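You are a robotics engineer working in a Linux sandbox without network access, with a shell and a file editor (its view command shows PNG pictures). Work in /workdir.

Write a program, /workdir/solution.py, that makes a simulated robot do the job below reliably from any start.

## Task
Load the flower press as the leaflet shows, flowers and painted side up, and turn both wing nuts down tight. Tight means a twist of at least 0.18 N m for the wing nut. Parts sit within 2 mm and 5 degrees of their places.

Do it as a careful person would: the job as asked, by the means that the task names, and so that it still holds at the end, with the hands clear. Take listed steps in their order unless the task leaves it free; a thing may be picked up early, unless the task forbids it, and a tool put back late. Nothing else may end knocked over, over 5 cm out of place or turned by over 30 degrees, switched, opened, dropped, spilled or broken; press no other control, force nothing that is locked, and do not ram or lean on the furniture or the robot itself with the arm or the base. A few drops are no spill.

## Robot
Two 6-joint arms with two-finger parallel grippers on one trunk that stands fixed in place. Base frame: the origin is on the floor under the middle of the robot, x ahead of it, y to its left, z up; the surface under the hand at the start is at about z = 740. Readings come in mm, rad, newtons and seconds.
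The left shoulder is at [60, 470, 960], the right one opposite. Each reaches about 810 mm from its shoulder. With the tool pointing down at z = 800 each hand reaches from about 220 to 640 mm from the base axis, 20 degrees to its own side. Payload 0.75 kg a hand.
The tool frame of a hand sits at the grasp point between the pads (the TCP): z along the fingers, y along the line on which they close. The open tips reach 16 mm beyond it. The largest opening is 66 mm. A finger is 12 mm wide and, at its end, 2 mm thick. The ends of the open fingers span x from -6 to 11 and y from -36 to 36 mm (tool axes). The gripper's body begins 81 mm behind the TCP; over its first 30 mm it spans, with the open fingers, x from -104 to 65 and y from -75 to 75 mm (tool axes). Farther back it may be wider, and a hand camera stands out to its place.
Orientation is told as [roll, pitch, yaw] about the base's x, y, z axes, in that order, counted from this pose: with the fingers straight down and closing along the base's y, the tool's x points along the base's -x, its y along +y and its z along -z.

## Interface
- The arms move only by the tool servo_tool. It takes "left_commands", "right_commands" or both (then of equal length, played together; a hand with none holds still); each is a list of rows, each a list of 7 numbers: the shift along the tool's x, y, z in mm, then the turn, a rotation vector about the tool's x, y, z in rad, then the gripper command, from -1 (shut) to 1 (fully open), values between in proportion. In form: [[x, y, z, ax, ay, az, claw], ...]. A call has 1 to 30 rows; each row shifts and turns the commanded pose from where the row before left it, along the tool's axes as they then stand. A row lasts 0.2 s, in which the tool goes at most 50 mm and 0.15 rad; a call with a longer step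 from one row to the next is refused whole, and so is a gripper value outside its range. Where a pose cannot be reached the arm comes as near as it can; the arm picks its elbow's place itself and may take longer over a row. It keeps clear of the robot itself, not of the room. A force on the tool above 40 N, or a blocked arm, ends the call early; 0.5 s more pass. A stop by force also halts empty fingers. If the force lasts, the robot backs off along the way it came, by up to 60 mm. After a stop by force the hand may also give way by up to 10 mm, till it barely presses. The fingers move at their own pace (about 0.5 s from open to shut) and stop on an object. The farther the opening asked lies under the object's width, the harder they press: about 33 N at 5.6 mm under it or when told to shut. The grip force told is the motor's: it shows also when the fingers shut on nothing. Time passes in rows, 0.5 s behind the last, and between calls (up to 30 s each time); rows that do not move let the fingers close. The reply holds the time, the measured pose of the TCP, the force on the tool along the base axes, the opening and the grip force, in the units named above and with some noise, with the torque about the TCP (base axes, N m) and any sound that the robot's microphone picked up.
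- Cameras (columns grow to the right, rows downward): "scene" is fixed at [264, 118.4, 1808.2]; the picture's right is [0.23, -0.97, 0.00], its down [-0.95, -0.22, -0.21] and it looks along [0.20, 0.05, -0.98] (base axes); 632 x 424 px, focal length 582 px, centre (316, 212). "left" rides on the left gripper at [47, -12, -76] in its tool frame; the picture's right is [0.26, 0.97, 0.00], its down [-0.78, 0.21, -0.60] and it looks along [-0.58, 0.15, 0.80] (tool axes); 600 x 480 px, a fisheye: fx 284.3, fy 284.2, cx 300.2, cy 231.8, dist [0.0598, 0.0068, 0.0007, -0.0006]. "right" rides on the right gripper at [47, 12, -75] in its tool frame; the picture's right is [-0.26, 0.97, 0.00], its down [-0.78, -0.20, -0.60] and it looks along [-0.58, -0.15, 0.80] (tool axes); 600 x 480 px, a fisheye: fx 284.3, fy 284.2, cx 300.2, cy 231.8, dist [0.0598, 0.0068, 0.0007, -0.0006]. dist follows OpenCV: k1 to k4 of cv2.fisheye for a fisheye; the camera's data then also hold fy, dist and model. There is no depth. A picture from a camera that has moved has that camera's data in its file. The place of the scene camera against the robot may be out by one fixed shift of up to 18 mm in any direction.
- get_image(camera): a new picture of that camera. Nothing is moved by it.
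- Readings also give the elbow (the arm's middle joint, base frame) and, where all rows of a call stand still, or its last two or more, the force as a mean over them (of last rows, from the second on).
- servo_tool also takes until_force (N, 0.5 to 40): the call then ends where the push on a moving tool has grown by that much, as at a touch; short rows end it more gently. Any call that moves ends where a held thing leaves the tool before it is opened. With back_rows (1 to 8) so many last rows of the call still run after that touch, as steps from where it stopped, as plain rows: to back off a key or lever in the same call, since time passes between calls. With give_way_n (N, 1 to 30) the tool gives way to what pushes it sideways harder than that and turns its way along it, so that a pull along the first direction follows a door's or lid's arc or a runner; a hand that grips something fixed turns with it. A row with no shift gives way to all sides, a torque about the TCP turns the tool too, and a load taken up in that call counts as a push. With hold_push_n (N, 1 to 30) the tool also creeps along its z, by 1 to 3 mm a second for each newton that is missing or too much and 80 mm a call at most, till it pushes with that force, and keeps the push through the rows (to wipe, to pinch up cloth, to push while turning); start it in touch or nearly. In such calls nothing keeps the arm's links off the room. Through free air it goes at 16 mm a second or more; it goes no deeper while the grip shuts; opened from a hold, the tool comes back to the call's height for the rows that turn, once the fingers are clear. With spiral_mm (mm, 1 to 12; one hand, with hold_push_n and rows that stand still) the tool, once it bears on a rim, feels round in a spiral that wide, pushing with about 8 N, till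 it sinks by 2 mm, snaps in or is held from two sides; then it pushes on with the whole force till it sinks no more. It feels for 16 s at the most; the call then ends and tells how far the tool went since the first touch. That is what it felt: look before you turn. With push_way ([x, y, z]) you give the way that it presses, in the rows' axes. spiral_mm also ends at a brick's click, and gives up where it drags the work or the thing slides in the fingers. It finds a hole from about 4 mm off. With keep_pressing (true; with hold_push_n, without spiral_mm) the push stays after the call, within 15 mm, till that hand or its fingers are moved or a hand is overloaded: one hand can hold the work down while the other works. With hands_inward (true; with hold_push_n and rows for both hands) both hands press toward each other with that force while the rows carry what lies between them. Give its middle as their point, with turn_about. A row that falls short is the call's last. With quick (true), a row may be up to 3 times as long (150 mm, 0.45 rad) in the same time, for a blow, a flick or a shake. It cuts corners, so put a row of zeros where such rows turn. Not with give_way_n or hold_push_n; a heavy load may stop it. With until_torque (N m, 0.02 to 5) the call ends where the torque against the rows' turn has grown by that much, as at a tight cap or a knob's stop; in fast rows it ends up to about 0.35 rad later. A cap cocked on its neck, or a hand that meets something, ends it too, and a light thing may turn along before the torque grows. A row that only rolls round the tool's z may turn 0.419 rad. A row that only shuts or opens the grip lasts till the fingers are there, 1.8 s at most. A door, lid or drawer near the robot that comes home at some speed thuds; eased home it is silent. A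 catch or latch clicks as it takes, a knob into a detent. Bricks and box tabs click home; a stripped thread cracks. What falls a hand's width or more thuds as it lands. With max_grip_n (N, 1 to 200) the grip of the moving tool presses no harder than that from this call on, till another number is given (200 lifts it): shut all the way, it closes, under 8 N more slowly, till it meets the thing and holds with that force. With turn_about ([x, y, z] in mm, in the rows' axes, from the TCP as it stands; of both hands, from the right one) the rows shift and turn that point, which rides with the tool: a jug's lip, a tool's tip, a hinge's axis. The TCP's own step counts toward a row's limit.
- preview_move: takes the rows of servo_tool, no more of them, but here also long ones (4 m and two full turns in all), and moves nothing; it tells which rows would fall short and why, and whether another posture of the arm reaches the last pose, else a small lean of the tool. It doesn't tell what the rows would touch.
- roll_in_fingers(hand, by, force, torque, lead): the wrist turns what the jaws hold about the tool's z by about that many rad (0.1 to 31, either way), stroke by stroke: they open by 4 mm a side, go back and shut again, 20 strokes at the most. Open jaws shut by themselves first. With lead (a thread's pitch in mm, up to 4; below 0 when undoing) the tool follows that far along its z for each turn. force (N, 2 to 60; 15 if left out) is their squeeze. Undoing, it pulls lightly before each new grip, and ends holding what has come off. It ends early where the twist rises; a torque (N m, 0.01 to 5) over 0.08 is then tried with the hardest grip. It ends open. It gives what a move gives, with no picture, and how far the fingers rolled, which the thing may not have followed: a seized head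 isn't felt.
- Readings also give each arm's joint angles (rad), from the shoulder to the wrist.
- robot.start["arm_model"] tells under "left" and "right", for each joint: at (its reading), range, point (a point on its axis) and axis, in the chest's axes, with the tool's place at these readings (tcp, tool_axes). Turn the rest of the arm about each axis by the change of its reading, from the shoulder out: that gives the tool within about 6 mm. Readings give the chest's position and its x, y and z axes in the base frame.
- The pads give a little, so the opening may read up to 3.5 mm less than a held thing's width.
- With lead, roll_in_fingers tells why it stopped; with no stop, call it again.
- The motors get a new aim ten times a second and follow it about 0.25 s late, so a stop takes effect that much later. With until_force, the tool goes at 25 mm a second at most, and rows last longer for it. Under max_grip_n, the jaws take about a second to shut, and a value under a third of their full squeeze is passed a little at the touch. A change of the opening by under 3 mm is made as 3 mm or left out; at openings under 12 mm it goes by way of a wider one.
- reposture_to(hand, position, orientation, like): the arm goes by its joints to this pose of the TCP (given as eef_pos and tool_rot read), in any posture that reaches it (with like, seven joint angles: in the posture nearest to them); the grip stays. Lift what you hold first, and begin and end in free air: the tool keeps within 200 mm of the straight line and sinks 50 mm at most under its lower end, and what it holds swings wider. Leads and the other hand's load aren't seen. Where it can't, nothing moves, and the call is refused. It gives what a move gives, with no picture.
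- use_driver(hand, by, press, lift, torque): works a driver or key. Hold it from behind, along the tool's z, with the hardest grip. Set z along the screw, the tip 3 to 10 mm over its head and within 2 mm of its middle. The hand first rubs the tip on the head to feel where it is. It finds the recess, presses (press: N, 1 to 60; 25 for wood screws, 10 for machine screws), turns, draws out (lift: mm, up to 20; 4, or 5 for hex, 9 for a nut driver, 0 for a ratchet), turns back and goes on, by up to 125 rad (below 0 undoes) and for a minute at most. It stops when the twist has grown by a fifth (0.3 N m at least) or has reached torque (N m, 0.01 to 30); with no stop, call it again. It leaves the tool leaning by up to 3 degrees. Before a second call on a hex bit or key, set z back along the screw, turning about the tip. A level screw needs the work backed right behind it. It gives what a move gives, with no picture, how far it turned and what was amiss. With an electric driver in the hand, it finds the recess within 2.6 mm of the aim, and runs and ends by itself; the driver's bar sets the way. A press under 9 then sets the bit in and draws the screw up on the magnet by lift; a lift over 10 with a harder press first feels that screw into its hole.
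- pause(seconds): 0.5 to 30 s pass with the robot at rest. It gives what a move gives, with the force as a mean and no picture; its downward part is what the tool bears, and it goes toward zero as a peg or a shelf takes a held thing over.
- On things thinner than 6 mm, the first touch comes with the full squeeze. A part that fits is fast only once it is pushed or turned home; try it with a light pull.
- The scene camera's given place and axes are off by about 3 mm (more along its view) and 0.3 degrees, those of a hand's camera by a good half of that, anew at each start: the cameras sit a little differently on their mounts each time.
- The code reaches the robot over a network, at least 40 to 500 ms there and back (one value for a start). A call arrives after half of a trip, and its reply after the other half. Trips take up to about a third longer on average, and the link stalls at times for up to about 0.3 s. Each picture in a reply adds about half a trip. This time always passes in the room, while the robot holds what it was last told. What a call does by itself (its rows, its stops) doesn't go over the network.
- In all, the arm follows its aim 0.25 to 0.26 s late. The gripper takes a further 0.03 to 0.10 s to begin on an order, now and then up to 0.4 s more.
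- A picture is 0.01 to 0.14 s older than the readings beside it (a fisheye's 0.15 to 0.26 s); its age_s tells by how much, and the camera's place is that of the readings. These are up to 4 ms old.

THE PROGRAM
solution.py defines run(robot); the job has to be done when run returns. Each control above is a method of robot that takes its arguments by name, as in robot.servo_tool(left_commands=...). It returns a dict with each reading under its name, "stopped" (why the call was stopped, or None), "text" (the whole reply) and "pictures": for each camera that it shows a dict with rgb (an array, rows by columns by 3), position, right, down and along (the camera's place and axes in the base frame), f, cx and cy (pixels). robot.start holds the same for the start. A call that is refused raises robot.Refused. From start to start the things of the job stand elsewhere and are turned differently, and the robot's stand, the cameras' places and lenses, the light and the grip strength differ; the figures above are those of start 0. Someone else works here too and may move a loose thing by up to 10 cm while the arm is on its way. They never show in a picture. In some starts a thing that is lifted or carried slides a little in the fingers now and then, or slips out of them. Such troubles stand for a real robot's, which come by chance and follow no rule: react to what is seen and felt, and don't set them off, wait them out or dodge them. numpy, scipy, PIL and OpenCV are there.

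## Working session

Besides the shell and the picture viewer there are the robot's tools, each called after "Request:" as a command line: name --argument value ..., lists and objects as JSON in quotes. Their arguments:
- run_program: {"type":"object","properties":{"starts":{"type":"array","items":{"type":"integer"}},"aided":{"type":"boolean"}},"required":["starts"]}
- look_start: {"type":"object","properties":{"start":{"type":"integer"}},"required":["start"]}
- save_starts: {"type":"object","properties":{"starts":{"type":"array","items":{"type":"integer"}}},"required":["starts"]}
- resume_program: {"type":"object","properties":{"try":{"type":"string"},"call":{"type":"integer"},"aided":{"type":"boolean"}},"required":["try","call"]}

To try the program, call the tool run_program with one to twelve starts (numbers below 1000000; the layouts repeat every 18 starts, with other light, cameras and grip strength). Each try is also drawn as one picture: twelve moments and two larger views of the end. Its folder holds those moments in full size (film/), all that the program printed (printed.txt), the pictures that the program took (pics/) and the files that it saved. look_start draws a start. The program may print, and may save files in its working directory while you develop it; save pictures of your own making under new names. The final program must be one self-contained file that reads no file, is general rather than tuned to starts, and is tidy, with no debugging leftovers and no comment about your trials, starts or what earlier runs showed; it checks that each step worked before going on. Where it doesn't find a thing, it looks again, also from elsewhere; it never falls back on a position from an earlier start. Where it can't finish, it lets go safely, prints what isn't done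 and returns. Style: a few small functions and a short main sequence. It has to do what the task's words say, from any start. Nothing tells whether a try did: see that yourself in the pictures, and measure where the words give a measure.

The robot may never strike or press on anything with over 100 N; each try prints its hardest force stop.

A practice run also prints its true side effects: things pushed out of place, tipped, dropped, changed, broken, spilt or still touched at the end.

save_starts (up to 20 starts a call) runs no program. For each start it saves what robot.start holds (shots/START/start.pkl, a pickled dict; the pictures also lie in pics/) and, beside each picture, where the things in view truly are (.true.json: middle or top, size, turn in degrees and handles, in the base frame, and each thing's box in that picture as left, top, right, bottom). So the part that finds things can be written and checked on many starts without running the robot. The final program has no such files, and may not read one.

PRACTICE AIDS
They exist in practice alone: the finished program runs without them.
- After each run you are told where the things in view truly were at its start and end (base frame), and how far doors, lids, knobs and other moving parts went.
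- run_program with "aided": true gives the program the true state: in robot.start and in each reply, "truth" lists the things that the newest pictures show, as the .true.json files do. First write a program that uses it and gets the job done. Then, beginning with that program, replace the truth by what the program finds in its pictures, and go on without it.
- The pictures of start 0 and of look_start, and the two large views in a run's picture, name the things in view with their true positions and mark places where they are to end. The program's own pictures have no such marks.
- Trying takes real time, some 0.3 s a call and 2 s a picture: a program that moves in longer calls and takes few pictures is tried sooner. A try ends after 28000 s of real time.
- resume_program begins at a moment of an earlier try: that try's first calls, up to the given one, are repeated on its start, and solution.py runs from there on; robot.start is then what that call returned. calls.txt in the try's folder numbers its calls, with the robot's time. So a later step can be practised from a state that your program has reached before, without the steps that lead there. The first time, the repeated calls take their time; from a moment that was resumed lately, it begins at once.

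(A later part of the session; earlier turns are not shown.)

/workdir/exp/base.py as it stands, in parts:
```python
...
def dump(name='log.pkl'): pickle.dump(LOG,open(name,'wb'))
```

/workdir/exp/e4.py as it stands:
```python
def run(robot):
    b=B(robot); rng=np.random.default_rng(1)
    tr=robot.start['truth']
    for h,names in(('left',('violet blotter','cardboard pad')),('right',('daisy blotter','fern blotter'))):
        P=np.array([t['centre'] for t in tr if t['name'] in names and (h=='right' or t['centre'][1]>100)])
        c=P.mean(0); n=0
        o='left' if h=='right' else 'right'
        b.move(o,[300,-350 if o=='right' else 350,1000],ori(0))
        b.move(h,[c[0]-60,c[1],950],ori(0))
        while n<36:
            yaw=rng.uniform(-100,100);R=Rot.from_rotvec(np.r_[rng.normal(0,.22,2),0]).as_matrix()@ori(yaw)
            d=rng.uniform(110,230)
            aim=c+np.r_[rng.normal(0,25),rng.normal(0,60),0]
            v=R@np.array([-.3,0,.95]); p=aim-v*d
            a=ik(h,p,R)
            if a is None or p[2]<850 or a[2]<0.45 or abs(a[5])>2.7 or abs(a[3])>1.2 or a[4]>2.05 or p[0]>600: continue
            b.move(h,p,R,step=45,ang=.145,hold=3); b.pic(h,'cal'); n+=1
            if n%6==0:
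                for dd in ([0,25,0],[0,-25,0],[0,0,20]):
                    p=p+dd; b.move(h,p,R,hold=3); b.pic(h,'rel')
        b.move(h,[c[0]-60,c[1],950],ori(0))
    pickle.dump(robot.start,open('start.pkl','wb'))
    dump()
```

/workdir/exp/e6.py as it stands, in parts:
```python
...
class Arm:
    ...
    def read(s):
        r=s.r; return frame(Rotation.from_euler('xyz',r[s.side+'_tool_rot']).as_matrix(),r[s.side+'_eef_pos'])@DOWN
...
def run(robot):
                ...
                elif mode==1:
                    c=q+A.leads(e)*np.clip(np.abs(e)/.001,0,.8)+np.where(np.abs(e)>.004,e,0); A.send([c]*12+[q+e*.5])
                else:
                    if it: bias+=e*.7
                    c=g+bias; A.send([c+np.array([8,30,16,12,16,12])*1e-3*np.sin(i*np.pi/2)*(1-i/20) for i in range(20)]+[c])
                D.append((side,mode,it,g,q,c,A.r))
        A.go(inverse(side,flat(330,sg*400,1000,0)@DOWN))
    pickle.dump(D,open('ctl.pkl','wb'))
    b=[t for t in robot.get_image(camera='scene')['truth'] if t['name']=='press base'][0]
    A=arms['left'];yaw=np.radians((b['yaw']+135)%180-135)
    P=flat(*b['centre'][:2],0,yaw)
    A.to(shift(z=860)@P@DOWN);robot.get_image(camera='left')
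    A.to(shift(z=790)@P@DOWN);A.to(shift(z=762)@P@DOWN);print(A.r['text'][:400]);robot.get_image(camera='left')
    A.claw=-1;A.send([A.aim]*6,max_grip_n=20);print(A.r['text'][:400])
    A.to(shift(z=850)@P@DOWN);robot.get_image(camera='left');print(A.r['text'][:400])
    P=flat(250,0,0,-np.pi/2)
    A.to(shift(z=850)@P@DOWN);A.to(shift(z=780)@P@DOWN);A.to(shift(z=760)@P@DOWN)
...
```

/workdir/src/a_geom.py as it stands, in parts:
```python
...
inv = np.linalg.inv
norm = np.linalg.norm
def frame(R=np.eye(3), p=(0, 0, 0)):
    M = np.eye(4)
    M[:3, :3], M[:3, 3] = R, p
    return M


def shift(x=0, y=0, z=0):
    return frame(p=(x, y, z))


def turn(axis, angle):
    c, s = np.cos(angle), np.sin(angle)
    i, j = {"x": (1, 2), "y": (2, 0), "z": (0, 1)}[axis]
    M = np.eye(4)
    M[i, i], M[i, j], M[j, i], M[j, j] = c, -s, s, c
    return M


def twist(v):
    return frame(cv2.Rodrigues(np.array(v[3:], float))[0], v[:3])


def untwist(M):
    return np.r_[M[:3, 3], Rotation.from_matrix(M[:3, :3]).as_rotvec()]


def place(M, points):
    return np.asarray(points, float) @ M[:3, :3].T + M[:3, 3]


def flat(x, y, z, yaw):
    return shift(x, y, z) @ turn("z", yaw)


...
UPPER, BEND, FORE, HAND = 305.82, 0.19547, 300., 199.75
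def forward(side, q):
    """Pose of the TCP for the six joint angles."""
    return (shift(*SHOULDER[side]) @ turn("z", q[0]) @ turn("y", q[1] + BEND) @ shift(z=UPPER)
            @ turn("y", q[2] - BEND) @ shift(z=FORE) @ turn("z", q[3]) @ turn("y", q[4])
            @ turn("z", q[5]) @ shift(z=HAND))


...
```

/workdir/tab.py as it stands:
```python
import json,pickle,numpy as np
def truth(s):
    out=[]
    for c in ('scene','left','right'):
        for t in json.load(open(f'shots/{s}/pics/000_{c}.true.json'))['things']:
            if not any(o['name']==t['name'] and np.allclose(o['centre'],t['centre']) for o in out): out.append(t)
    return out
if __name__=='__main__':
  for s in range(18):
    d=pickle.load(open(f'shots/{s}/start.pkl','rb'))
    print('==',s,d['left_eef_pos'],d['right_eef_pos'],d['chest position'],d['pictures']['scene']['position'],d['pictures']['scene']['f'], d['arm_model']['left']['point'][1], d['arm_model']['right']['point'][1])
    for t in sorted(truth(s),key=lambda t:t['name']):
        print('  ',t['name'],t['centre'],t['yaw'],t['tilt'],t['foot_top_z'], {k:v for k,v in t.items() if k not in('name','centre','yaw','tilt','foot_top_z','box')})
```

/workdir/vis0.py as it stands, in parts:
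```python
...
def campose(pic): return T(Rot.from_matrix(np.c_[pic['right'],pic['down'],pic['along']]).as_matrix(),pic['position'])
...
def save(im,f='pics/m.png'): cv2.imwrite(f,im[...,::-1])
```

```bash
cd /workdir
cat > src/c_see.py <<'EOF'


# ---------------------------------------------------------------- pictures

class View:
    """A picture of a hand camera, and the camera's pose in the frame in which things are sought."""

    def __init__(self, picture, pose, joints):
        self.pose, self.joints = pose, joints
        self.focal, self.centre = np.array([picture["f"], picture["fy"]]), np.array([picture["cx"], picture["cy"]])
        self.lens = np.r_[picture["dist"][::-1], 1]
        rgb = cv2.GaussianBlur(picture["rgb"].astype(np.float32), (0, 0), .6) + 2
        r, g, b = cv2.split(rgb)
        table = (g > .97 * r) & (g > 1.1 * b) & (g > 50)
        self.rgb = rgb / np.median(rgb[table] if table.any() else rgb.reshape(-1, 3), 0)
        r, g, b = cv2.split(self.rgb)
        self.contrast = cv2.merge([200 * (r - g), 130 * (r / 2 + g / 2 - b), 25 * (r + g + b)])
        dark = ((self.rgb.max(2) < .7) & (r > 1.1 * g) & (b > g) | (self.rgb.max(2) < .15)).astype(np.uint8)
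        fingers = cv2.morphologyEx(dark, cv2.MORPH_OPEN, np.ones((9, 9), np.uint8))
        self.clear = 1 - cv2.dilate(fingers, np.ones((9, 9), np.uint8)).astype(np.float32)

    def pixels(self, pose, points):
        p = place(inv(self.pose) @ pose, points)
        off_axis = np.hypot(p[..., 0], p[..., 1]) + 1e-9
        angle = np.arctan2(off_axis, p[..., 2])
        return p[..., :2] * (angle * np.polyval(self.lens, angle ** 2) / off_axis)[..., None] * self.focal + self.centre

    def chart(self, pose, half_x, half_y, step):
        """The x-y plane of a pose as a map: its points, their tint and brightness, and which are seen."""
        x, y = np.meshgrid(np.arange(-half_x, half_x + step / 2, step), np.arange(-half_y, half_y + step / 2, step))
        points = np.dstack([x, y, 0 * x])
        pixels = self.pixels(pose, points)
        rgb = sample(self.rgb, pixels) + 1e-3
        return points, np.log(rgb[..., ::2] / rgb[..., 1:2]), rgb[..., 1], sample(self.clear, pixels) > .99


def sample(image, pixels):
    return cv2.remap(image, pixels.astype(np.float32), None, cv2.INTER_LINEAR)


def ring(centre, radius, count):
    """Outline of a level circle: rows of point, tangent and weight."""
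    a = np.linspace(0, 2 * np.pi, count, endpoint=False)
    return np.c_[centre + radius * np.c_[np.cos(a), np.sin(a), 0 * a], -np.sin(a), np.cos(a), 0 * a, 1 + 0 * a]


def line(start, end, count, weight=1.):
    way = np.subtract(end, start, dtype=float)
    return np.c_[start + np.outer((np.arange(count) + .5) / count, way), np.tile([*way / norm(way), weight], (count, 1))]


def slab(eye, half_x, half_y, thickness):
    """Outline of a slab whose top is at z = 0; where a side shows, its less distinct foot."""
    corners = np.array([(1, -1), (1, 1), (-1, 1), (-1, -1), (1, -1)]) * (half_x, half_y)
    sides = []
    for a, b in zip(corners, corners[1:]):
        shows = (eye[:2] - (a + b) / 2) @ (a + b) > 0
        z = -thickness * shows
        sides.append(line((*a, z), (*b, z), int(norm(b - a) / 3), .2 if shows else 1))
    return np.vstack(sides)


def plate_outline(thickness):
    return lambda eye: np.vstack([slab(eye, 85, 27, thickness)] + [ring((x, 0, 0), 3.7, 20) for x in BOLTS])


def bolt_outline(eye, x, foot):
    """Outline of the part of a bolt above the height foot, with the top of the base at z = 0."""
    away = np.array([x - eye[0], -eye[1], 0])
    sine = min(3 / norm(away), 1)
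    away /= norm(away)
    flanks = [(x, 0, 0) + 3 * (side * np.sqrt(1 - sine ** 2) * np.cross((0, 0, 1), away) - sine * away) for side in (1, -1)]
    tip = ring((x, 0, BOLT_LENGTH - .5), 3, 16)
    return np.vstack([line(p + (0, 0, foot + 3), p + (0, 0, BOLT_LENGTH - 2), int((BOLT_LENGTH - foot) / 1.5)) for p in flanks]
                     + [tip[(tip[:, :3] - (x, 0, 0)) @ away > 0]])


def base_outline(eye):
    return np.vstack([slab(eye, 85, 27, 12)] + [bolt_outline(eye, x, 0) for x in BOLTS])


def trace(view, pose, outline, radius):
    """Finds the edge across each point of an outline, within so many pixels."""
    rows = outline((inv(pose) @ view.pose)[:3, 3])
    pixels = view.pixels(pose, rows[:, :3])
    along = view.pixels(pose, rows[:, :3] + .1 * rows[:, 3:6]) - pixels
    along /= norm(along, axis=1, keepdims=True) + 1e-12
    across = along[:, ::-1] * (-1, 1)
    steps = np.arange(-radius - 1, radius + 1.1, .5)
    spots = pixels[:, None] + across[:, None] * steps[:, None]
    profile = sum(sample(view.contrast, spots + k * along[:, None]) for k in (-1, 0, 1)) / 3
    slope = norm(profile[:, 2:] - profile[:, :-2], axis=2)
    best = np.argmax(slope[:, 1:-1] * np.exp(-.5 * (steps[2:-2] / radius) ** 2), 1)
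    a, b, c = (slope[np.arange(len(rows)), best + k] for k in range(3))
    offset = steps[2 + best] + .5 * np.clip(.5 * (a - c) / np.minimum(a - 2 * b + c, -1e-6), -1, 1)
    seen = sample(view.clear, spots).min(1) > .99
    return rows[seen, :3], (pixels + across * offset[:, None])[seen], across[seen], (rows[:, 6] * (b > 4))[seen]


def fit(views, guess, outline, slack, radii=(12, 8, 5, 3, 2, 2)):
    """Moves a pose until its outline lies on the pictures' edges; slack is how far off the guess may be.

    Gives the pose, its information matrix and the share of the visible outline that was matched.
    """
    pose, prior = guess, np.diag(1 / np.square(slack))
    for radius in radii:
        traces = [trace(view, pose, outline, radius) for view in views]
        weights = np.concatenate([t[3] for t in traces])

        def misses(M):
            return np.concatenate([((view.pixels(M, points) - edge) * across).sum(1)
                                   for view, (points, edge, across, _) in zip(views, traces)])

        slopes = np.stack([misses(pose @ twist(1e-4 * e)) for e in np.eye(6)], 1)
        slopes = (slopes - misses(pose)[:, None]) / 1e-4
        for _ in range(3):
            miss = misses(pose)
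            pull = slopes.T * weights / (1 + (miss / (.2 * radius)) ** 2) * (2 / radius) ** 2
            information = pull @ slopes
            pose = pose @ twist(-np.linalg.solve(information + prior, pull @ miss + prior @ untwist(inv(guess) @ pose)))
    matched = np.sum((abs(misses(pose)) < .8) & (weights > 0))
    return pose, information, matched / (len(weights) + 10)
EOF
cat > src/d_find.py <<'EOF'


# ---------------------------------------------------------------- finding things

def spot_shapes(mask, seen, step, inner, outer, span, least):
    """Places and turns at which a map's mask fills one shape and is empty in a rim around it, best first."""
    mask, seen = (mask * seen).astype(np.float32), seen.astype(np.float32)
    size = int(np.abs(outer).max() * 1.15 / step) + 1
    angles = np.arange(0, span, np.radians(6))
    scores = []
    for angle in angles:
        kernels = np.zeros((2, 2 * size + 1, 2 * size + 1), np.float32)
        for kernel, corners in zip(kernels, (inner, outer)):
            corners = corners @ turn("z", angle)[:2, :2].T / step + size
            cv2.fillPoly(kernel, [np.round(corners * 16).astype(np.int32)], 1, shift=4)
        kernels[1] -= cv2.dilate(kernels[0], np.ones((5, 5), np.uint8))
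        filled, spilt = (cv2.filter2D(mask, -1, k / k.sum(), borderType=cv2.BORDER_CONSTANT) for k in kernels)
        rim_seen = cv2.filter2D(seen, -1, kernels[1] / kernels[1].sum(), borderType=cv2.BORDER_CONSTANT)
        scores.append(filled - spilt - .4 * (1 - rim_seen))
    best, which = np.max(scores, 0), np.argmax(scores, 0)
    peaks = np.argwhere((best > least) & (best == cv2.dilate(best, np.ones((size | 1, size | 1), np.uint8))))
    return [(tuple(p), angles[which[tuple(p)]]) for p in sorted(peaks, key=lambda p: -best[tuple(p)])]


def box(half_x, half_y):
    return np.array([(1., 1), (-1, 1), (-1, -1), (1, -1)]) * (half_x, half_y)


def kind_of_plate(view, pose):
    """Tells a plate by the colour of its margin, its flowers and its holes."""
    points, tint, light, seen = view.chart(pose, 80, 22, 1)
    x, y = abs(points[..., 0]), abs(points[..., 1])
    margin, middle = seen & ((y > 19) | (x > 62)), seen & (x < 55) & (y < 16)
    if middle.sum() < 1500:
        return None
    red, blue = np.median(tint[margin], 0)
    odd = norm(tint[middle] - (red, blue), axis=1) > .25
    if blue > 0:
        return "fern" if red > .25 else "daisy"
    if odd.mean() > .15:
        return "violet" if np.median(tint[middle][odd, 1]) > .3 and np.median(tint[middle][odd, 0]) < .6 else "board"
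    return "plain"


def find_plates(view):
    """All whole plates in a view: kind, pose of the top face, information."""
    below = shift(*view.pose[:2, 3] + 100 * view.pose[:2, 2], TABLE + 16)
    points, tint, _, seen = view.chart(below, 350, 350, 2.5)
    plates = []
    for at, yaw in spot_shapes(norm(tint, axis=2) > .2, seen, 2.5, box(82, 24), box(96, 38), np.pi, .5):
        guess = below @ flat(*points[at], yaw)
        kind = kind_of_plate(view, guess)
        if kind is None:
            continue
        fits = [(k, *fit([view], guess, OUTLINES[k], LOOSE)) for k in (("pad", "base") if kind == "plain" else (kind,))]
        kind, pose, information, matched = max(fits, key=lambda f: f[3])
        if matched > .6:
            plates.append((kind, pose, information, matched))
    return plates
EOF
cat > src/a0_const.py <<'EOF'
TABLE = 740.
BOLTS, BOLT_LENGTH = (-70, 70), 50
LOOSE = (20, 20, 20, .2, .2, .2)
THICKNESS = {"pad": 4, "daisy": 3, "violet": 3, "fern": 3, "board": 12, "base": 12}
MOUNT = {side: frame(Rotation.from_euler("xyz", (-36.65, 0, 90 + 14.83 * s), degrees=True).as_matrix(), (47.1, 12.55 * s, -75.75))
         for side, s in (("left", -1), ("right", 1))}
EOF
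cat > dev.py <<'EOF'
import pickle,glob,time,sys
for f in('a_geom','a0_const','c_see','d_find'): exec(open(f'/workdir/src/{f}.py').read())
OUTLINES={k:plate_outline(t) for k,t in THICKNESS.items()};OUTLINES['base']=base_outline
from tab import truth
np.set_printoptions(precision=2,suppress=True,linewidth=200)
NAMES={'cardboard pad':'pad','daisy blotter':'daisy','violet blotter':'violet','fern blotter':'fern','painted board':'board','press base':'base'}
def pics(run,s):
    for e in pickle.load(open(f'/workdir/runs/{run}_start{s}/log.pkl','rb')):
        if e[0]=='pic':
            v=View(e[3],forward(e[1],e[4])@MOUNT[e[1]],e[4]);v.side,v.tag,v.raw=e[1],e[2],e[3]['rgb'];yield v
def draw(v,items,sc=1):
    im=v.raw.copy();im[v.clear<1]=im[v.clear<1]//2+np.array([60,0,60],np.uint8)
    im=cv2.resize(im,None,fx=sc,fy=sc,interpolation=cv2.INTER_CUBIC)
    for name,pose,ol in items:
        uv=v.pixels(pose,ol((inv(pose)@v.pose)[:3,3])[:,:3])
        for u in uv:
            if np.all(abs(u)<3000): cv2.circle(im,tuple(np.round(((u+.5)*sc-.5)*16).astype(int)),10,(255,0,0),-1,cv2.LINE_AA,4)
        if name: cv2.putText(im,name,tuple((uv.mean(0)*sc).astype(int)),0,.5,(255,255,0),2)
    return im
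def sheet(ims,cols,sc=1,f='/workdir/pics/m.png'):
    ims=[cv2.resize(i,None,fx=sc,fy=sc,interpolation=cv2.INTER_AREA) for i in ims]
    while len(ims)%cols: ims.append(ims[0]*0)
    cv2.imwrite(f,np.vstack([np.hstack(ims[i:i+cols]) for i in range(0,len(ims),cols)])[...,::-1])
EOF
cat > a17.py <<'EOF'
from dev import *
ims=[];OUT={}
for s in(0,3,5,6,9,12,13,15):
    T=[t for t in truth(s) if t['name'] in NAMES];cnt=np.zeros(len(T),int);t0=time.time();OUT[s]=[]
    for i,v in enumerate(pics('009',s)):
        P=find_plates(v);OUT[s].append((v.side,v.tag,v.joints,[(k,inv(v.pose)@M,H,m) for k,M,H,m in P]))
        for k,M,H,m in P:
            d=[norm(M[:2,3]-t['centre'][:2]) for t in T];j=np.argmin(d)
            if d[j]>40 or NAMES[T[j]['name']]!=k: print('  BAD',s,i,k,M[:3,3],round(m,2),T[j]['name'],round(d[j]))
            else: cnt[j]+=1
        if s==3: ims.append(draw(v,[(k+'%.2f'%m,M,OUTLINES[k]) for k,M,H,m in P]))
    print(s,[(NAMES[t['name']],int(c)) for t,c in zip(T,cnt)],round(time.time()-t0,1))
sheet(ims,5,.6);pickle.dump(OUT,open('sight.pkl','wb'))
EOF
python a17.py
```

```text
  BAD 0 0 board [437.09 579.59 744.38] 0.65 violet blotter 8
  BAD 0 7 pad [605.51 812.36 764.31] 0.6 violet blotter 294
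  BAD 0 12 daisy [778.79 -71.13 755.7 ] 0.64 daisy blotter 253
0 [('base', 5), ('pad', 2), ('daisy', 9), ('pad', 4), ('violet', 1), ('pad', 8), ('fern', 5), ('pad', 7), ('board', 1)] 7.5
  BAD 3 7 base [550.57 269.24 762.23] 0.83 cardboard pad 2
  BAD 3 14 pad [536.48  21.17 749.63] 0.84 press base 17
3 [('base', 2), ('pad', 3), ('daisy', 8), ('pad', 1), ('violet', 1), ('pad', 7), ('fern', 6), ('pad', 7), ('board', 0)] 7.6
  BAD 5 1 board [581.22 428.01 759.93] 0.91 violet blotter 6
  BAD 5 2 board [514.24 350.09 785.64] 0.61 cardboard pad 48
  BAD 5 12 pad [493.52  34.73 762.94] 0.77 press base 8
  BAD 5 15 pad [493.96  -9.46 765.71] 0.74 press base 36
5 [('base', 4), ('pad', 4), ('daisy', 8), ('pad', 3), ('violet', 4), ('pad', 9), ('fern', 5), ('pad', 6), ('board', 1)] 7.6
  BAD 6 1 base [522.84 414.27 759.49] 0.88 cardboard pad 7
  BAD 6 5 board [604.09 570.33 749.31] 0.64 violet blotter 28
6 [('base', 4), ('pad', 1), ('daisy', 8), ('pad', 5), ('violet', 2), ('pad', 6), ('fern', 5), ('pad', 8), ('board', 2)] 7.6
  BAD 9 0 board [506.61 451.66 750.01] 0.78 violet blotter 11
  BAD 9 1 pad [549.99 244.54 740.92] 0.75 cardboard pad 46
  BAD 9 2 pad [469.3   16.93 738.77] 0.8 press base 11
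  BAD 9 4 daisy [485.01  -3.65 756.35] 0.64 press base 21
  BAD 9 4 daisy [485.09  -1.53 757.31] 0.64 press base 21
  BAD 9 4 daisy [483.9    1.15 758.51] 0.66 press base 19
9 [('base', 2), ('pad', 1), ('daisy', 9), ('pad', 3), ('violet', 0), ('pad', 6), ('fern', 6), ('pad', 6), ('board', 6)] 8.0
  BAD 12 0 pad [338.72 784.2  767.74] 0.71 violet blotter 299
  BAD 12 1 pad [567.49 788.21 763.38] 0.71 violet blotter 232
  BAD 12 2 pad [618.57 118.59 745.25] 0.64 press base 6
  BAD 12 3 pad [586.73 122.92 752.62] 0.69 press base 35
  BAD 12 8 fern [461.21 737.44 745.85] 0.66 violet blotter 193
12 [('base', 1), ('pad', 2), ('daisy', 8), ('pad', 4), ('violet', 2), ('pad', 7), ('fern', 5), ('pad', 8), ('board', 3)] 8.0
  BAD 13 0 pad [317.62 785.66 771.08] 0.61 violet blotter 385
  BAD 13 0 board [620.95 550.3  748.28] 0.63 violet blotter 2
  BAD 13 1 pad [559.36 803.66 758.32] 0.7 violet blotter 263
  BAD 13 3 pad [627.23 111.59 749.2 ] 0.77 press base 23
  BAD 13 7 pad [715.68 791.4  758.41] 0.61 violet blotter 262
  BAD 13 12 daisy [787.95 -87.64 773.9 ] 0.67 daisy blotter 224
  BAD 13 18 pad [ 631.02 -436.8   761.42] 0.61 painted board 7
13 [('base', 1), ('pad', 1), ('daisy', 7), ('pad', 3), ('violet', 2), ('pad', 7), ('fern', 4), ('pad', 8), ('board', 3)] 7.4
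  BAD 15 1 board [515.45 533.54 756.47] 0.61 violet blotter 5
  BAD 15 4 pad [523.13 113.24 754.89] 0.75 press base 12
  BAD 15 7 board [516.69 534.67 757.7 ] 0.62 violet blotter 4
  BAD 15 10 pad [ 351.07 -201.33  758.07] 0.67 cardboard pad 58
  BAD 15 12 pad [517.37 114.38 753.68] 0.82 press base 15
  BAD 15 14 base [ 365.43 -199.49  749.93] 0.67 cardboard pad 45
  BAD 15 15 pad [519.47 116.49 749.32] 0.85 press base 16
15 [('base', 3), ('pad', 1), ('daisy', 6), ('pad', 5), ('violet', 2), ('pad', 5), ('fern', 4), ('pad', 9), ('board', 2)] 7.1
```

View /workdir/pics/m.png

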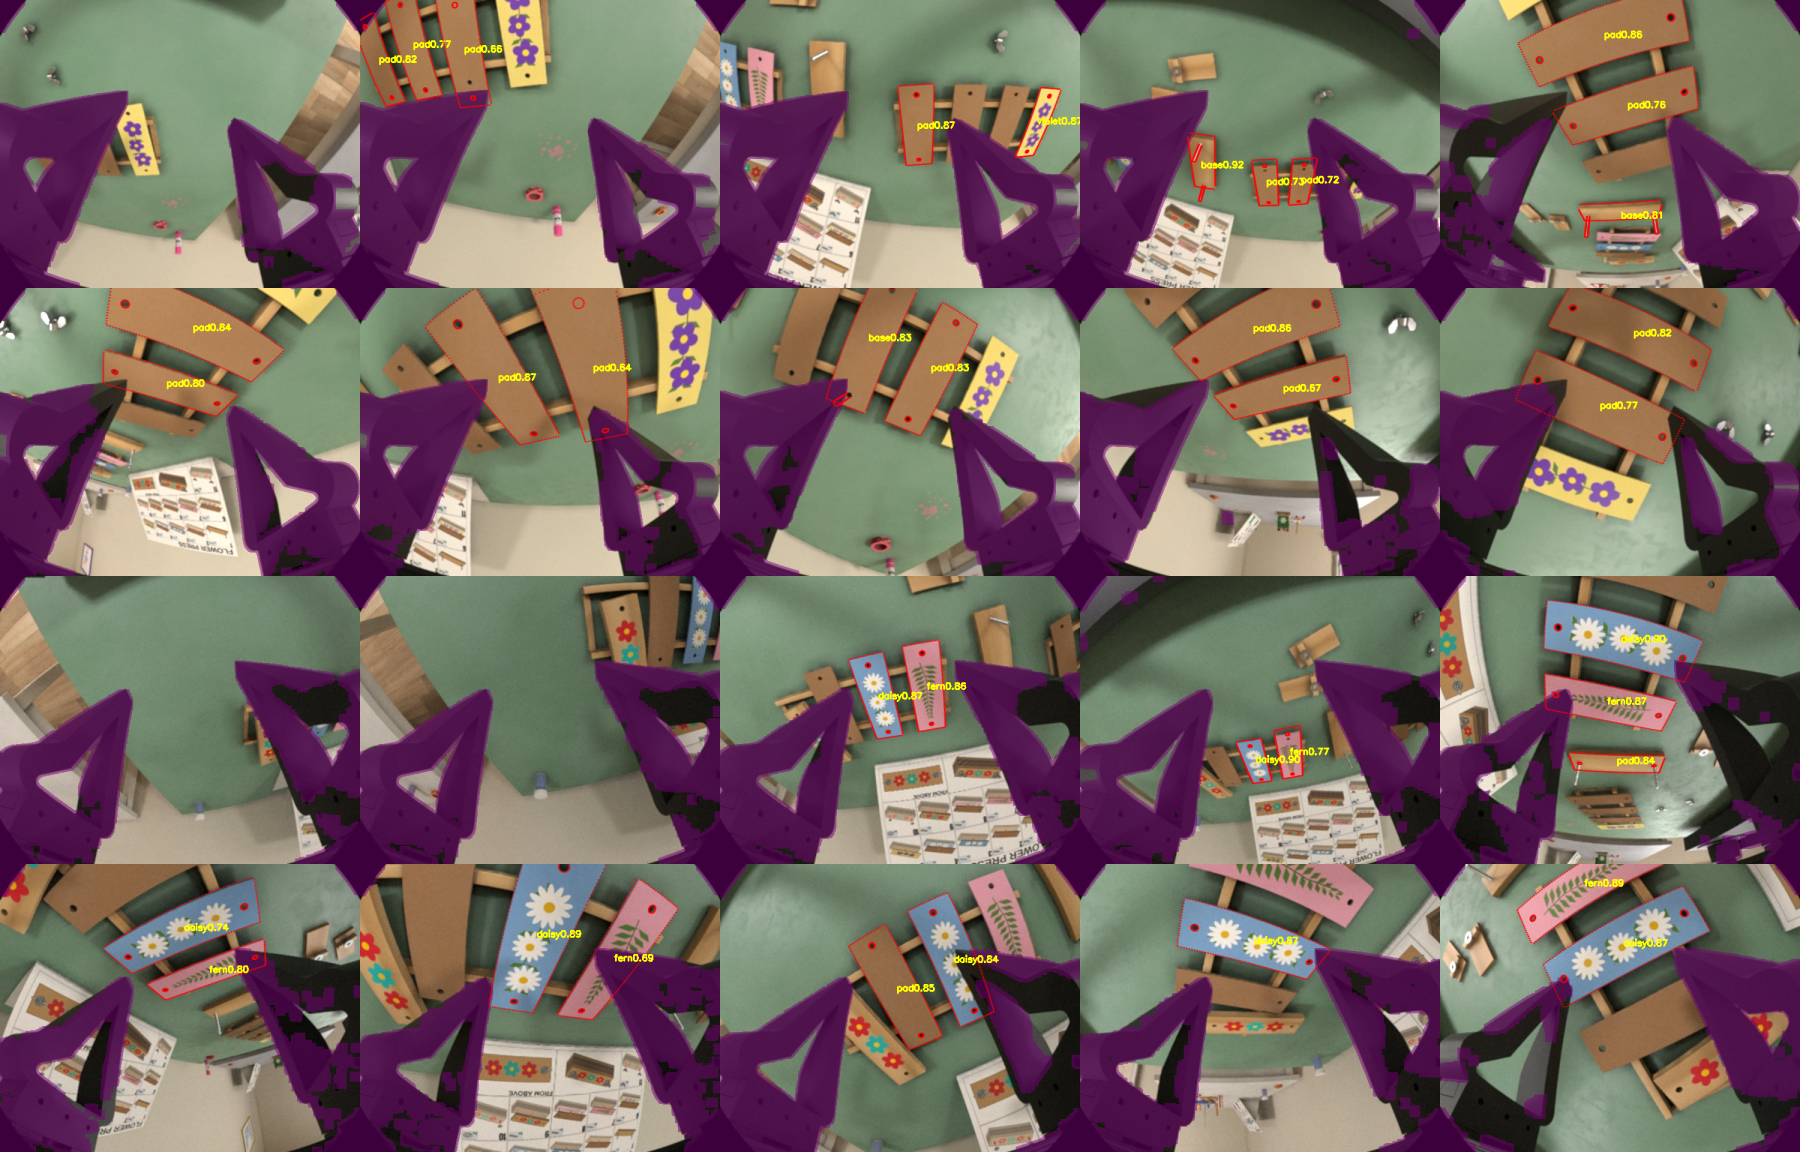

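```bash
cd /workdir && cat > a18.py <<'EOF'
from dev import *
V={'left':[],'right':[]}
for s in(0,3,5,6,9,12,13,15):
    for v in pics('009',s): V[v.side].append(v.raw.max(2)<85);last=v
S={k:(np.mean(V[k],0)>.7) for k in V}
v=last;v.pose=np.eye(4)
yy,xx=np.mgrid[:480,:600];circ=(np.hypot(xx-300,yy-232)<318)&(yy<400)
def mask(side,P,w=66):
    m=np.zeros((480,600),np.uint8);v.pose=MOUNT[side]
    t=np.linspace(0,1,6)[:,None,None,None];Q=(P[:,None]*t+P[None]*(1-t)).reshape(-1,3)
    for sg in(1,-1):
        uv=v.pixels(np.eye(4),(Q+[0,w/2,0])*[1,sg,1]);cv2.fillConvexPoly(m,cv2.convexHull(uv.round().astype(np.int32)),1)
    return m>0
def cost(P): return sum(((mask(k,P)&~S[k]&circ).sum()+(S[k]&~mask(k,P)&circ).sum()*4) for k in S)
P=np.array([(6,0,16),(-6,0,16),(6,3,16),(-35,0,-60),(20,0,-60),(20,30,-60),(-35,30,-60.)]);c=cost(P);rng=np.random.default_rng(0)
for it in range(3000):
    Q=P.copy();i=rng.integers(len(P));Q[i]+=rng.normal(0,rng.choice([.5,3]),3)*([1,0,0] if i<2 else [1,0,1] if i in(3,4) else 1)
    d=cost(Q)
    if d<c: P,c=Q,d
print(P.round(0).tolist(),c)
sheet([np.dstack([S[k],mask(k,P),mask(k,P,18)]).astype(np.uint8)*255 for k in S],2)
EOF
python a18.py
```

```text
[[7.0, 0.0, 16.0], [-1.0, 0.0, 16.0], [7.0, 4.0, 15.0], [-16.0, 0.0, -54.0], [20.0, 0.0, -60.0], [29.0, 28.0, -59.0], [-36.0, 41.0, -81.0]] 31724
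```

View /workdir/pics/m.png

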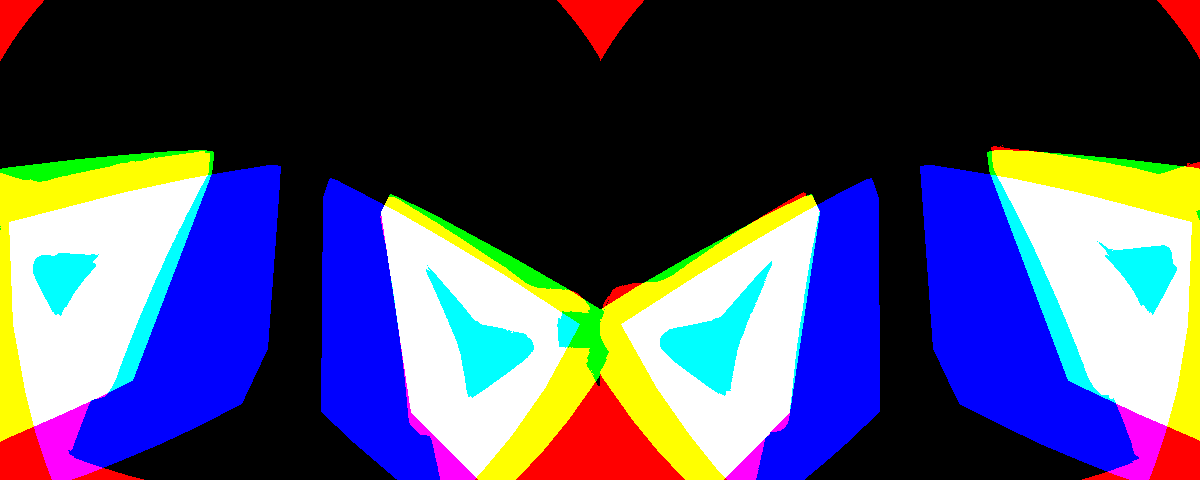

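```bash
cd /workdir && python - <<'EOF'
import re
s=open('src/c_see.py').read()
a=s.index('class View');b=s.index('    def pixels')
s=s[:a]+'''class View:
    """A picture of a hand camera, and the camera's pose in the frame in which things are sought."""

    def __init__(self, picture, side, joints, opening):
        self.side, self.joints, self.pose = side, joints, MOUNT[side]
        self.focal, self.centre = np.array([picture["f"], picture["fy"]]), np.array([picture["cx"], picture["cy"]])
        self.lens = np.r_[picture["dist"][::-1], 1]
        self.clear = self.free_of_fingers(picture["rgb"].shape[:2], opening)
        rgb = cv2.GaussianBlur(picture["rgb"].astype(np.float32), (0, 0), .6) + 2
        r, g, b = cv2.split(rgb)
        table = (g > .97 * r) & (g > 1.1 * b) & (g > 50) & (self.clear > 0)
        self.rgb = rgb / np.median(rgb[table] if table.any() else rgb.reshape(-1, 3), 0)
        r, g, b = cv2.split(self.rgb)
        self.contrast = cv2.merge([200 * (r - g), 130 * (r / 2 + g / 2 - b), 25 * (r + g + b)])

    def free_of_fingers(self, shape, opening):
        rows, columns = np.indices(shape)
        clear = (np.hypot(columns - self.centre[0], rows - self.centre[1]) < 340) & (rows < 410)
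        clear = clear.astype(np.uint8)
        share = np.linspace(0, 1, 6)[:, None, None, None]
        hull = (FINGER[:, None] * share + FINGER * (1 - share)).reshape(-1, 3) + (0, opening / 2, 0)
        for sign in (1, -1):
            cv2.fillConvexPoly(clear, cv2.convexHull(self.pixels(np.eye(4), hull * (1, sign, 1)).astype(np.int32)), 0)
        return cv2.erode(clear, np.ones((11, 11), np.uint8)).astype(np.float32)

'''+s[b:]
s=s.replace('''    def chart(self, pose, half_x, half_y, step):
        """The x-y plane of a pose as a map: its points, their tint and brightness, and which are seen."""
        x, y = np.meshgrid(np.arange(-half_x, half_x + step / 2, step), np.arange(-half_y, half_y + step / 2, step))
        points = np.dstack([x, y, 0 * x])
        pixels = self.pixels(pose, points)
        rgb = sample(self.rgb, pixels) + 1e-3
        return points, np.log(rgb[..., ::2] / rgb[..., 1:2]), rgb[..., 1], sample(self.clear, pixels) > .99
''','''    def colours(self, pose, points):
        """For a 2-D array of points: tint (red and blue, against the table's), brightness and whether seen."""
        pixels = self.pixels(pose, points)
        rgb = sample(self.rgb, pixels) + 1e-3
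        return np.log(rgb[..., ::2] / rgb[..., 1:2]), rgb[..., 1], sample(self.clear, pixels) > .99


def grid(half_x, half_y, step):
    x, y = np.meshgrid(np.arange(-half_x, half_x + step / 2, step), np.arange(-half_y, half_y + step / 2, step))
    return np.dstack([x, y, 0 * x])
''')
open('src/c_see.py','w').write(s)
s=open('src/d_find.py').read()
a=s.index('def kind_of_plate')
s=s[:a]+'''def kind_of_plate(view, pose):
    """Tells a plate by the colour of its margin, its flowers and its bolts or holes; None if it is no plate."""
    points = grid(81, 23, 1)
    tint, light, seen = view.colours(pose, points)
    x, y = abs(points[..., 0]), abs(points[..., 1])
    if seen.mean() < .9:
        return None
    margin = seen & (y > 19)
    red, blue = ground = np.median(tint[margin], 0)
    flowers = tint[seen & (x < 55) & (y < 16) & (norm(tint - ground, axis=2) > .25)]
    stems, _, stems_seen = view.colours(pose, [[(b, 0, z) for z in range(10, 46, 2)] for b in BOLTS])
    metal = (norm(stems - METAL, axis=2) < .17) & stems_seen
    holes = [np.median(light[np.hypot(points[..., 0] - b, y) < 2.5]) / np.median(light[margin]) for b in BOLTS]
    if DBG is not None: DBG[:]=[red,blue,len(flowers),*(np.median(flowers,0) if len(flowers) else (0,0)),metal.mean(),max(holes)]
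    if len(flowers) < 300 and red > .3 and blue < 0:
        return "base" if metal.mean() > .5 else "pad" if max(holes) < .8 else None
    if max(holes) > .8:
        return None
    if blue > 0:
        return "fern" if red > .25 else "daisy"
    return "violet" if np.median(flowers[:, 1]) > .4 else "board"


def find_plates(view):
    """All whole plates in a view: kind, pose of the top face, information."""
    below, points = shift(*view.pose[:2, 3] + 50 * view.pose[:2, 2], TABLE + 16), grid(350, 350, 2.5)
    tint, _, seen = view.colours(below, points)
    seen &= norm(place(below, points) - view.pose[:3, 3], axis=2) < 2.2 * (view.pose[2, 3] - TABLE)
    plates = []
    for at, yaw in spot_shapes(norm(tint, axis=2) > .2, seen, 2.5, box(82, 24), box(96, 38), np.pi, .42):
        pose = fit([view], below @ flat(*points[at], yaw), OUTLINES["pad"], LOOSE)[0]
        kind = kind_of_plate(view, pose)
        if kind:
            pose, information, matched = fit([view], pose, OUTLINES[kind], LOOSE, (5, 3, 2, 2))
            if matched > .7 and all(norm(pose[:3, 3] - other[1][:3, 3]) > 30 for other in plates):
                plates.append((kind, pose, information, matched, list(DBG)))
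    return plates
'''
open('src/d_find.py','w').write(s)
EOF
cat >> src/a0_const.py <<'EOF'
FINGER = np.array([(7., 0, 16), (-2, 0, 16), (7, 4, 15), (-17, 0, -54), (20, 0, -60), (30, 28, -59), (-36, 41, -81)])
METAL = (.25, .19)
DBG=[]
EOF
python - <<'EOF'
s=open('/workdir/dev.py').read()
s=s.replace("v=View(e[3],forward(e[1],e[4])@MOUNT[e[1]],e[4]);v.side,v.tag,v.raw=e[1],e[2],e[3]['rgb']","v=View(e[3],e[1],e[4],66);v.pose=forward(e[1],e[4])@MOUNT[e[1]];v.tag,v.raw=e[2],e[3]['rgb']")
open('/workdir/dev.py','w').write(s)
EOF
cat > a17.py <<'EOF'
from dev import *
ims=[];OUT={};F={}
for s in(0,3,5,6,9,12,13,15):
    T=[t for t in truth(s) if t['name'] in NAMES];cnt=np.zeros(len(T),int);t0=time.time();OUT[s]=[]
    for i,v in enumerate(pics('009',s)):
        P=find_plates(v);OUT[s].append((v.side,v.tag,v.joints,[(k,inv(v.pose)@M,H,m) for k,M,H,m,_ in P]))
        for k,M,H,m,g in P:
            d=[norm(M[:2,3]-t['centre'][:2]) for t in T];j=np.argmin(d)
            if d[j]>35 or NAMES[T[j]['name']]!=k: print('  BAD',s,i,k,M[:3,3],round(m,2),T[j]['name'],round(d[j]),np.array(g))
            else: cnt[j]+=1;F.setdefault(k,[]).append(g+[m])
        if s==3: ims.append(draw(v,[(k+'%.2f'%m,M,OUTLINES[k]) for k,M,H,m,_ in P]))
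    print(s,' '.join('%s %d'%(NAMES[t['name']],c) for t,c in zip(T,cnt)),round(time.time()-t0,1))
for k,v in F.items(): print(k,len(v),'\n  ',np.min(v,0),'\n  ',np.max(v,0))
sheet(ims,5,.6);pickle.dump(OUT,open('sight.pkl','wb'))
EOF
python a17.py
```

```text
0 base 1 pad 2 daisy 5 pad 4 violet 1 pad 4 fern 0 pad 3 board 1 6.6
3 base 2 pad 1 daisy 6 pad 1 violet 0 pad 5 fern 1 pad 3 board 0 6.5
5 base 2 pad 3 daisy 6 pad 0 violet 1 pad 2 fern 2 pad 3 board 0 6.4
6 base 0 pad 1 daisy 5 pad 2 violet 0 pad 4 fern 1 pad 7 board 1 6.3
9 base 2 pad 0 daisy 5 pad 2 violet 1 pad 5 fern 1 pad 2 board 0 6.1
12 base 0 pad 0 daisy 5 pad 2 violet 3 pad 2 fern 0 pad 4 board 0 5.9
13 base 0 pad 0 daisy 5 pad 1 violet 1 pad 1 fern 0 pad 3 board 1 5.8
15 base 2 pad 0 daisy 6 pad 2 violet 2 pad 3 fern 0 pad 4 board 1 6.0
pad 76 
   [ 0.45 -0.21  0.    0.    0.    0.    0.27  0.73] 
   [ 0.51 -0.14  0.    0.    0.    0.    0.8   0.92]
base 9 
   [ 0.4  -0.25  0.    0.    0.    1.    1.08  0.74] 
   [  0.47  -0.17 253.     0.27   0.13   1.     1.51   0.88]
violet 9 
   [   0.22   -0.38 2370.      0.5     0.68    0.      0.3     0.72] 
   [   0.33   -0.28 2522.      0.7     0.96    0.08    0.77    0.91]
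daisy 43 
   [  -0.08    0.38 1207.      0.16    0.13    0.      0.22    0.71] 
   [  -0.02    0.42 2342.      0.23    0.18    0.25    0.7     0.95]
board 4 
   [   0.39   -0.21 2209.      0.91    0.09    0.      0.21    0.73] 
   [   0.44   -0.14 2336.      1.09    0.14    0.      0.43    0.95]
fern 5 
   [   0.54    0.25 1253.      0.23   -0.16    0.03    0.21    0.86] 
   [   0.56    0.27 1657.      0.32   -0.02    0.06    0.56    0.95]
```

```bash
cd /workdir && cat > a19.py <<'EOF'
from dev import *
ims=[]
def ortho(v,M,h,st):
    uv=v.pixels(M,grid(h,h,st)[::-1]).astype(np.float32);return cv2.remap(v.raw,uv,None,cv2.INTER_CUBIC)
C=[]
for s in(0,3,5,6,9,12,13,15):
    for v in pics('009',s):
        for t in truth(s):
            if t['name'] in('wing nut','washer'):
                M=flat(*t['centre'],np.radians(t['yaw']));d=norm(v.pose[:3,3]-M[:3,3])
                if v.colours(M,grid(25,25,5))[2].all(): C.append((d,t['name'],ortho(v,M,30,.25)))
C.sort(key=lambda c:c[0])
N=[c for c in C if c[1]=='wing nut'];W=[c for c in C if c[1]=='washer']
print([round(c[0]) for c in N[:21]],[round(c[0]) for c in W[:7]])
sheet([c[2] for c in N[:14]+N[14::6][:7]+W[:28:4]],7)
EOF
python a19.py
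```

```text
[234, 249, 262, 267, 270, 271, 274, 275, 276, 277, 283, 287, 296, 303, 304, 305, 309, 310, 310, 311, 311] [256, 257, 260, 265, 273, 275, 276]
```

View /workdir/pics/m.png

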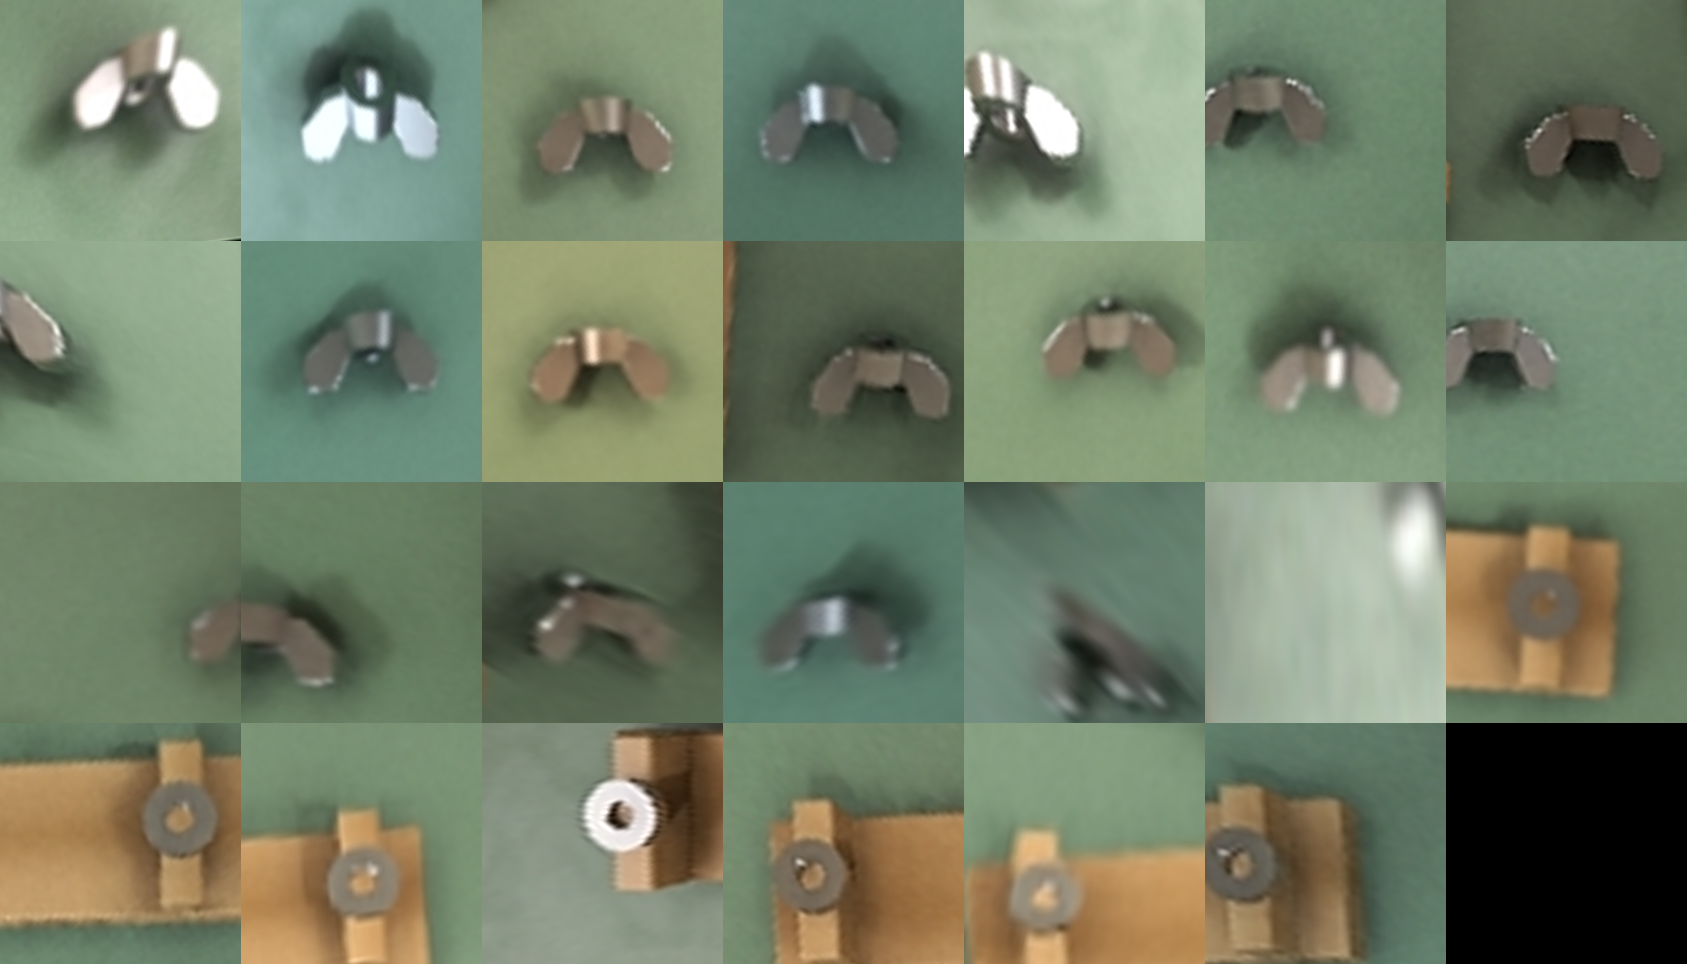

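```bash
cd /workdir
cat > a20.py <<'EOF'
from vis0 import *
import pickle
ims=[]
for s in range(18):
    pic=pickle.load(open(f'shots/{s}/start.pkl','rb'))['pictures']['scene']
    o=ortho(pic,campose(pic),flat(500,0,740,90),(850,450),5)
    for x in(200,):
        cv2.line(o,(0,int((450-(500-x))/5)),(400,int((450-(500-x))/5)),(255,0,0),1)
    ims.append(o)
save(np.vstack([np.hstack(ims[i:i+5]+[ims[0]*0]*(5-len(ims[i:i+5]))) for i in range(0,18,5)]))
EOF
python a20.py
```

```text
(no output)
```

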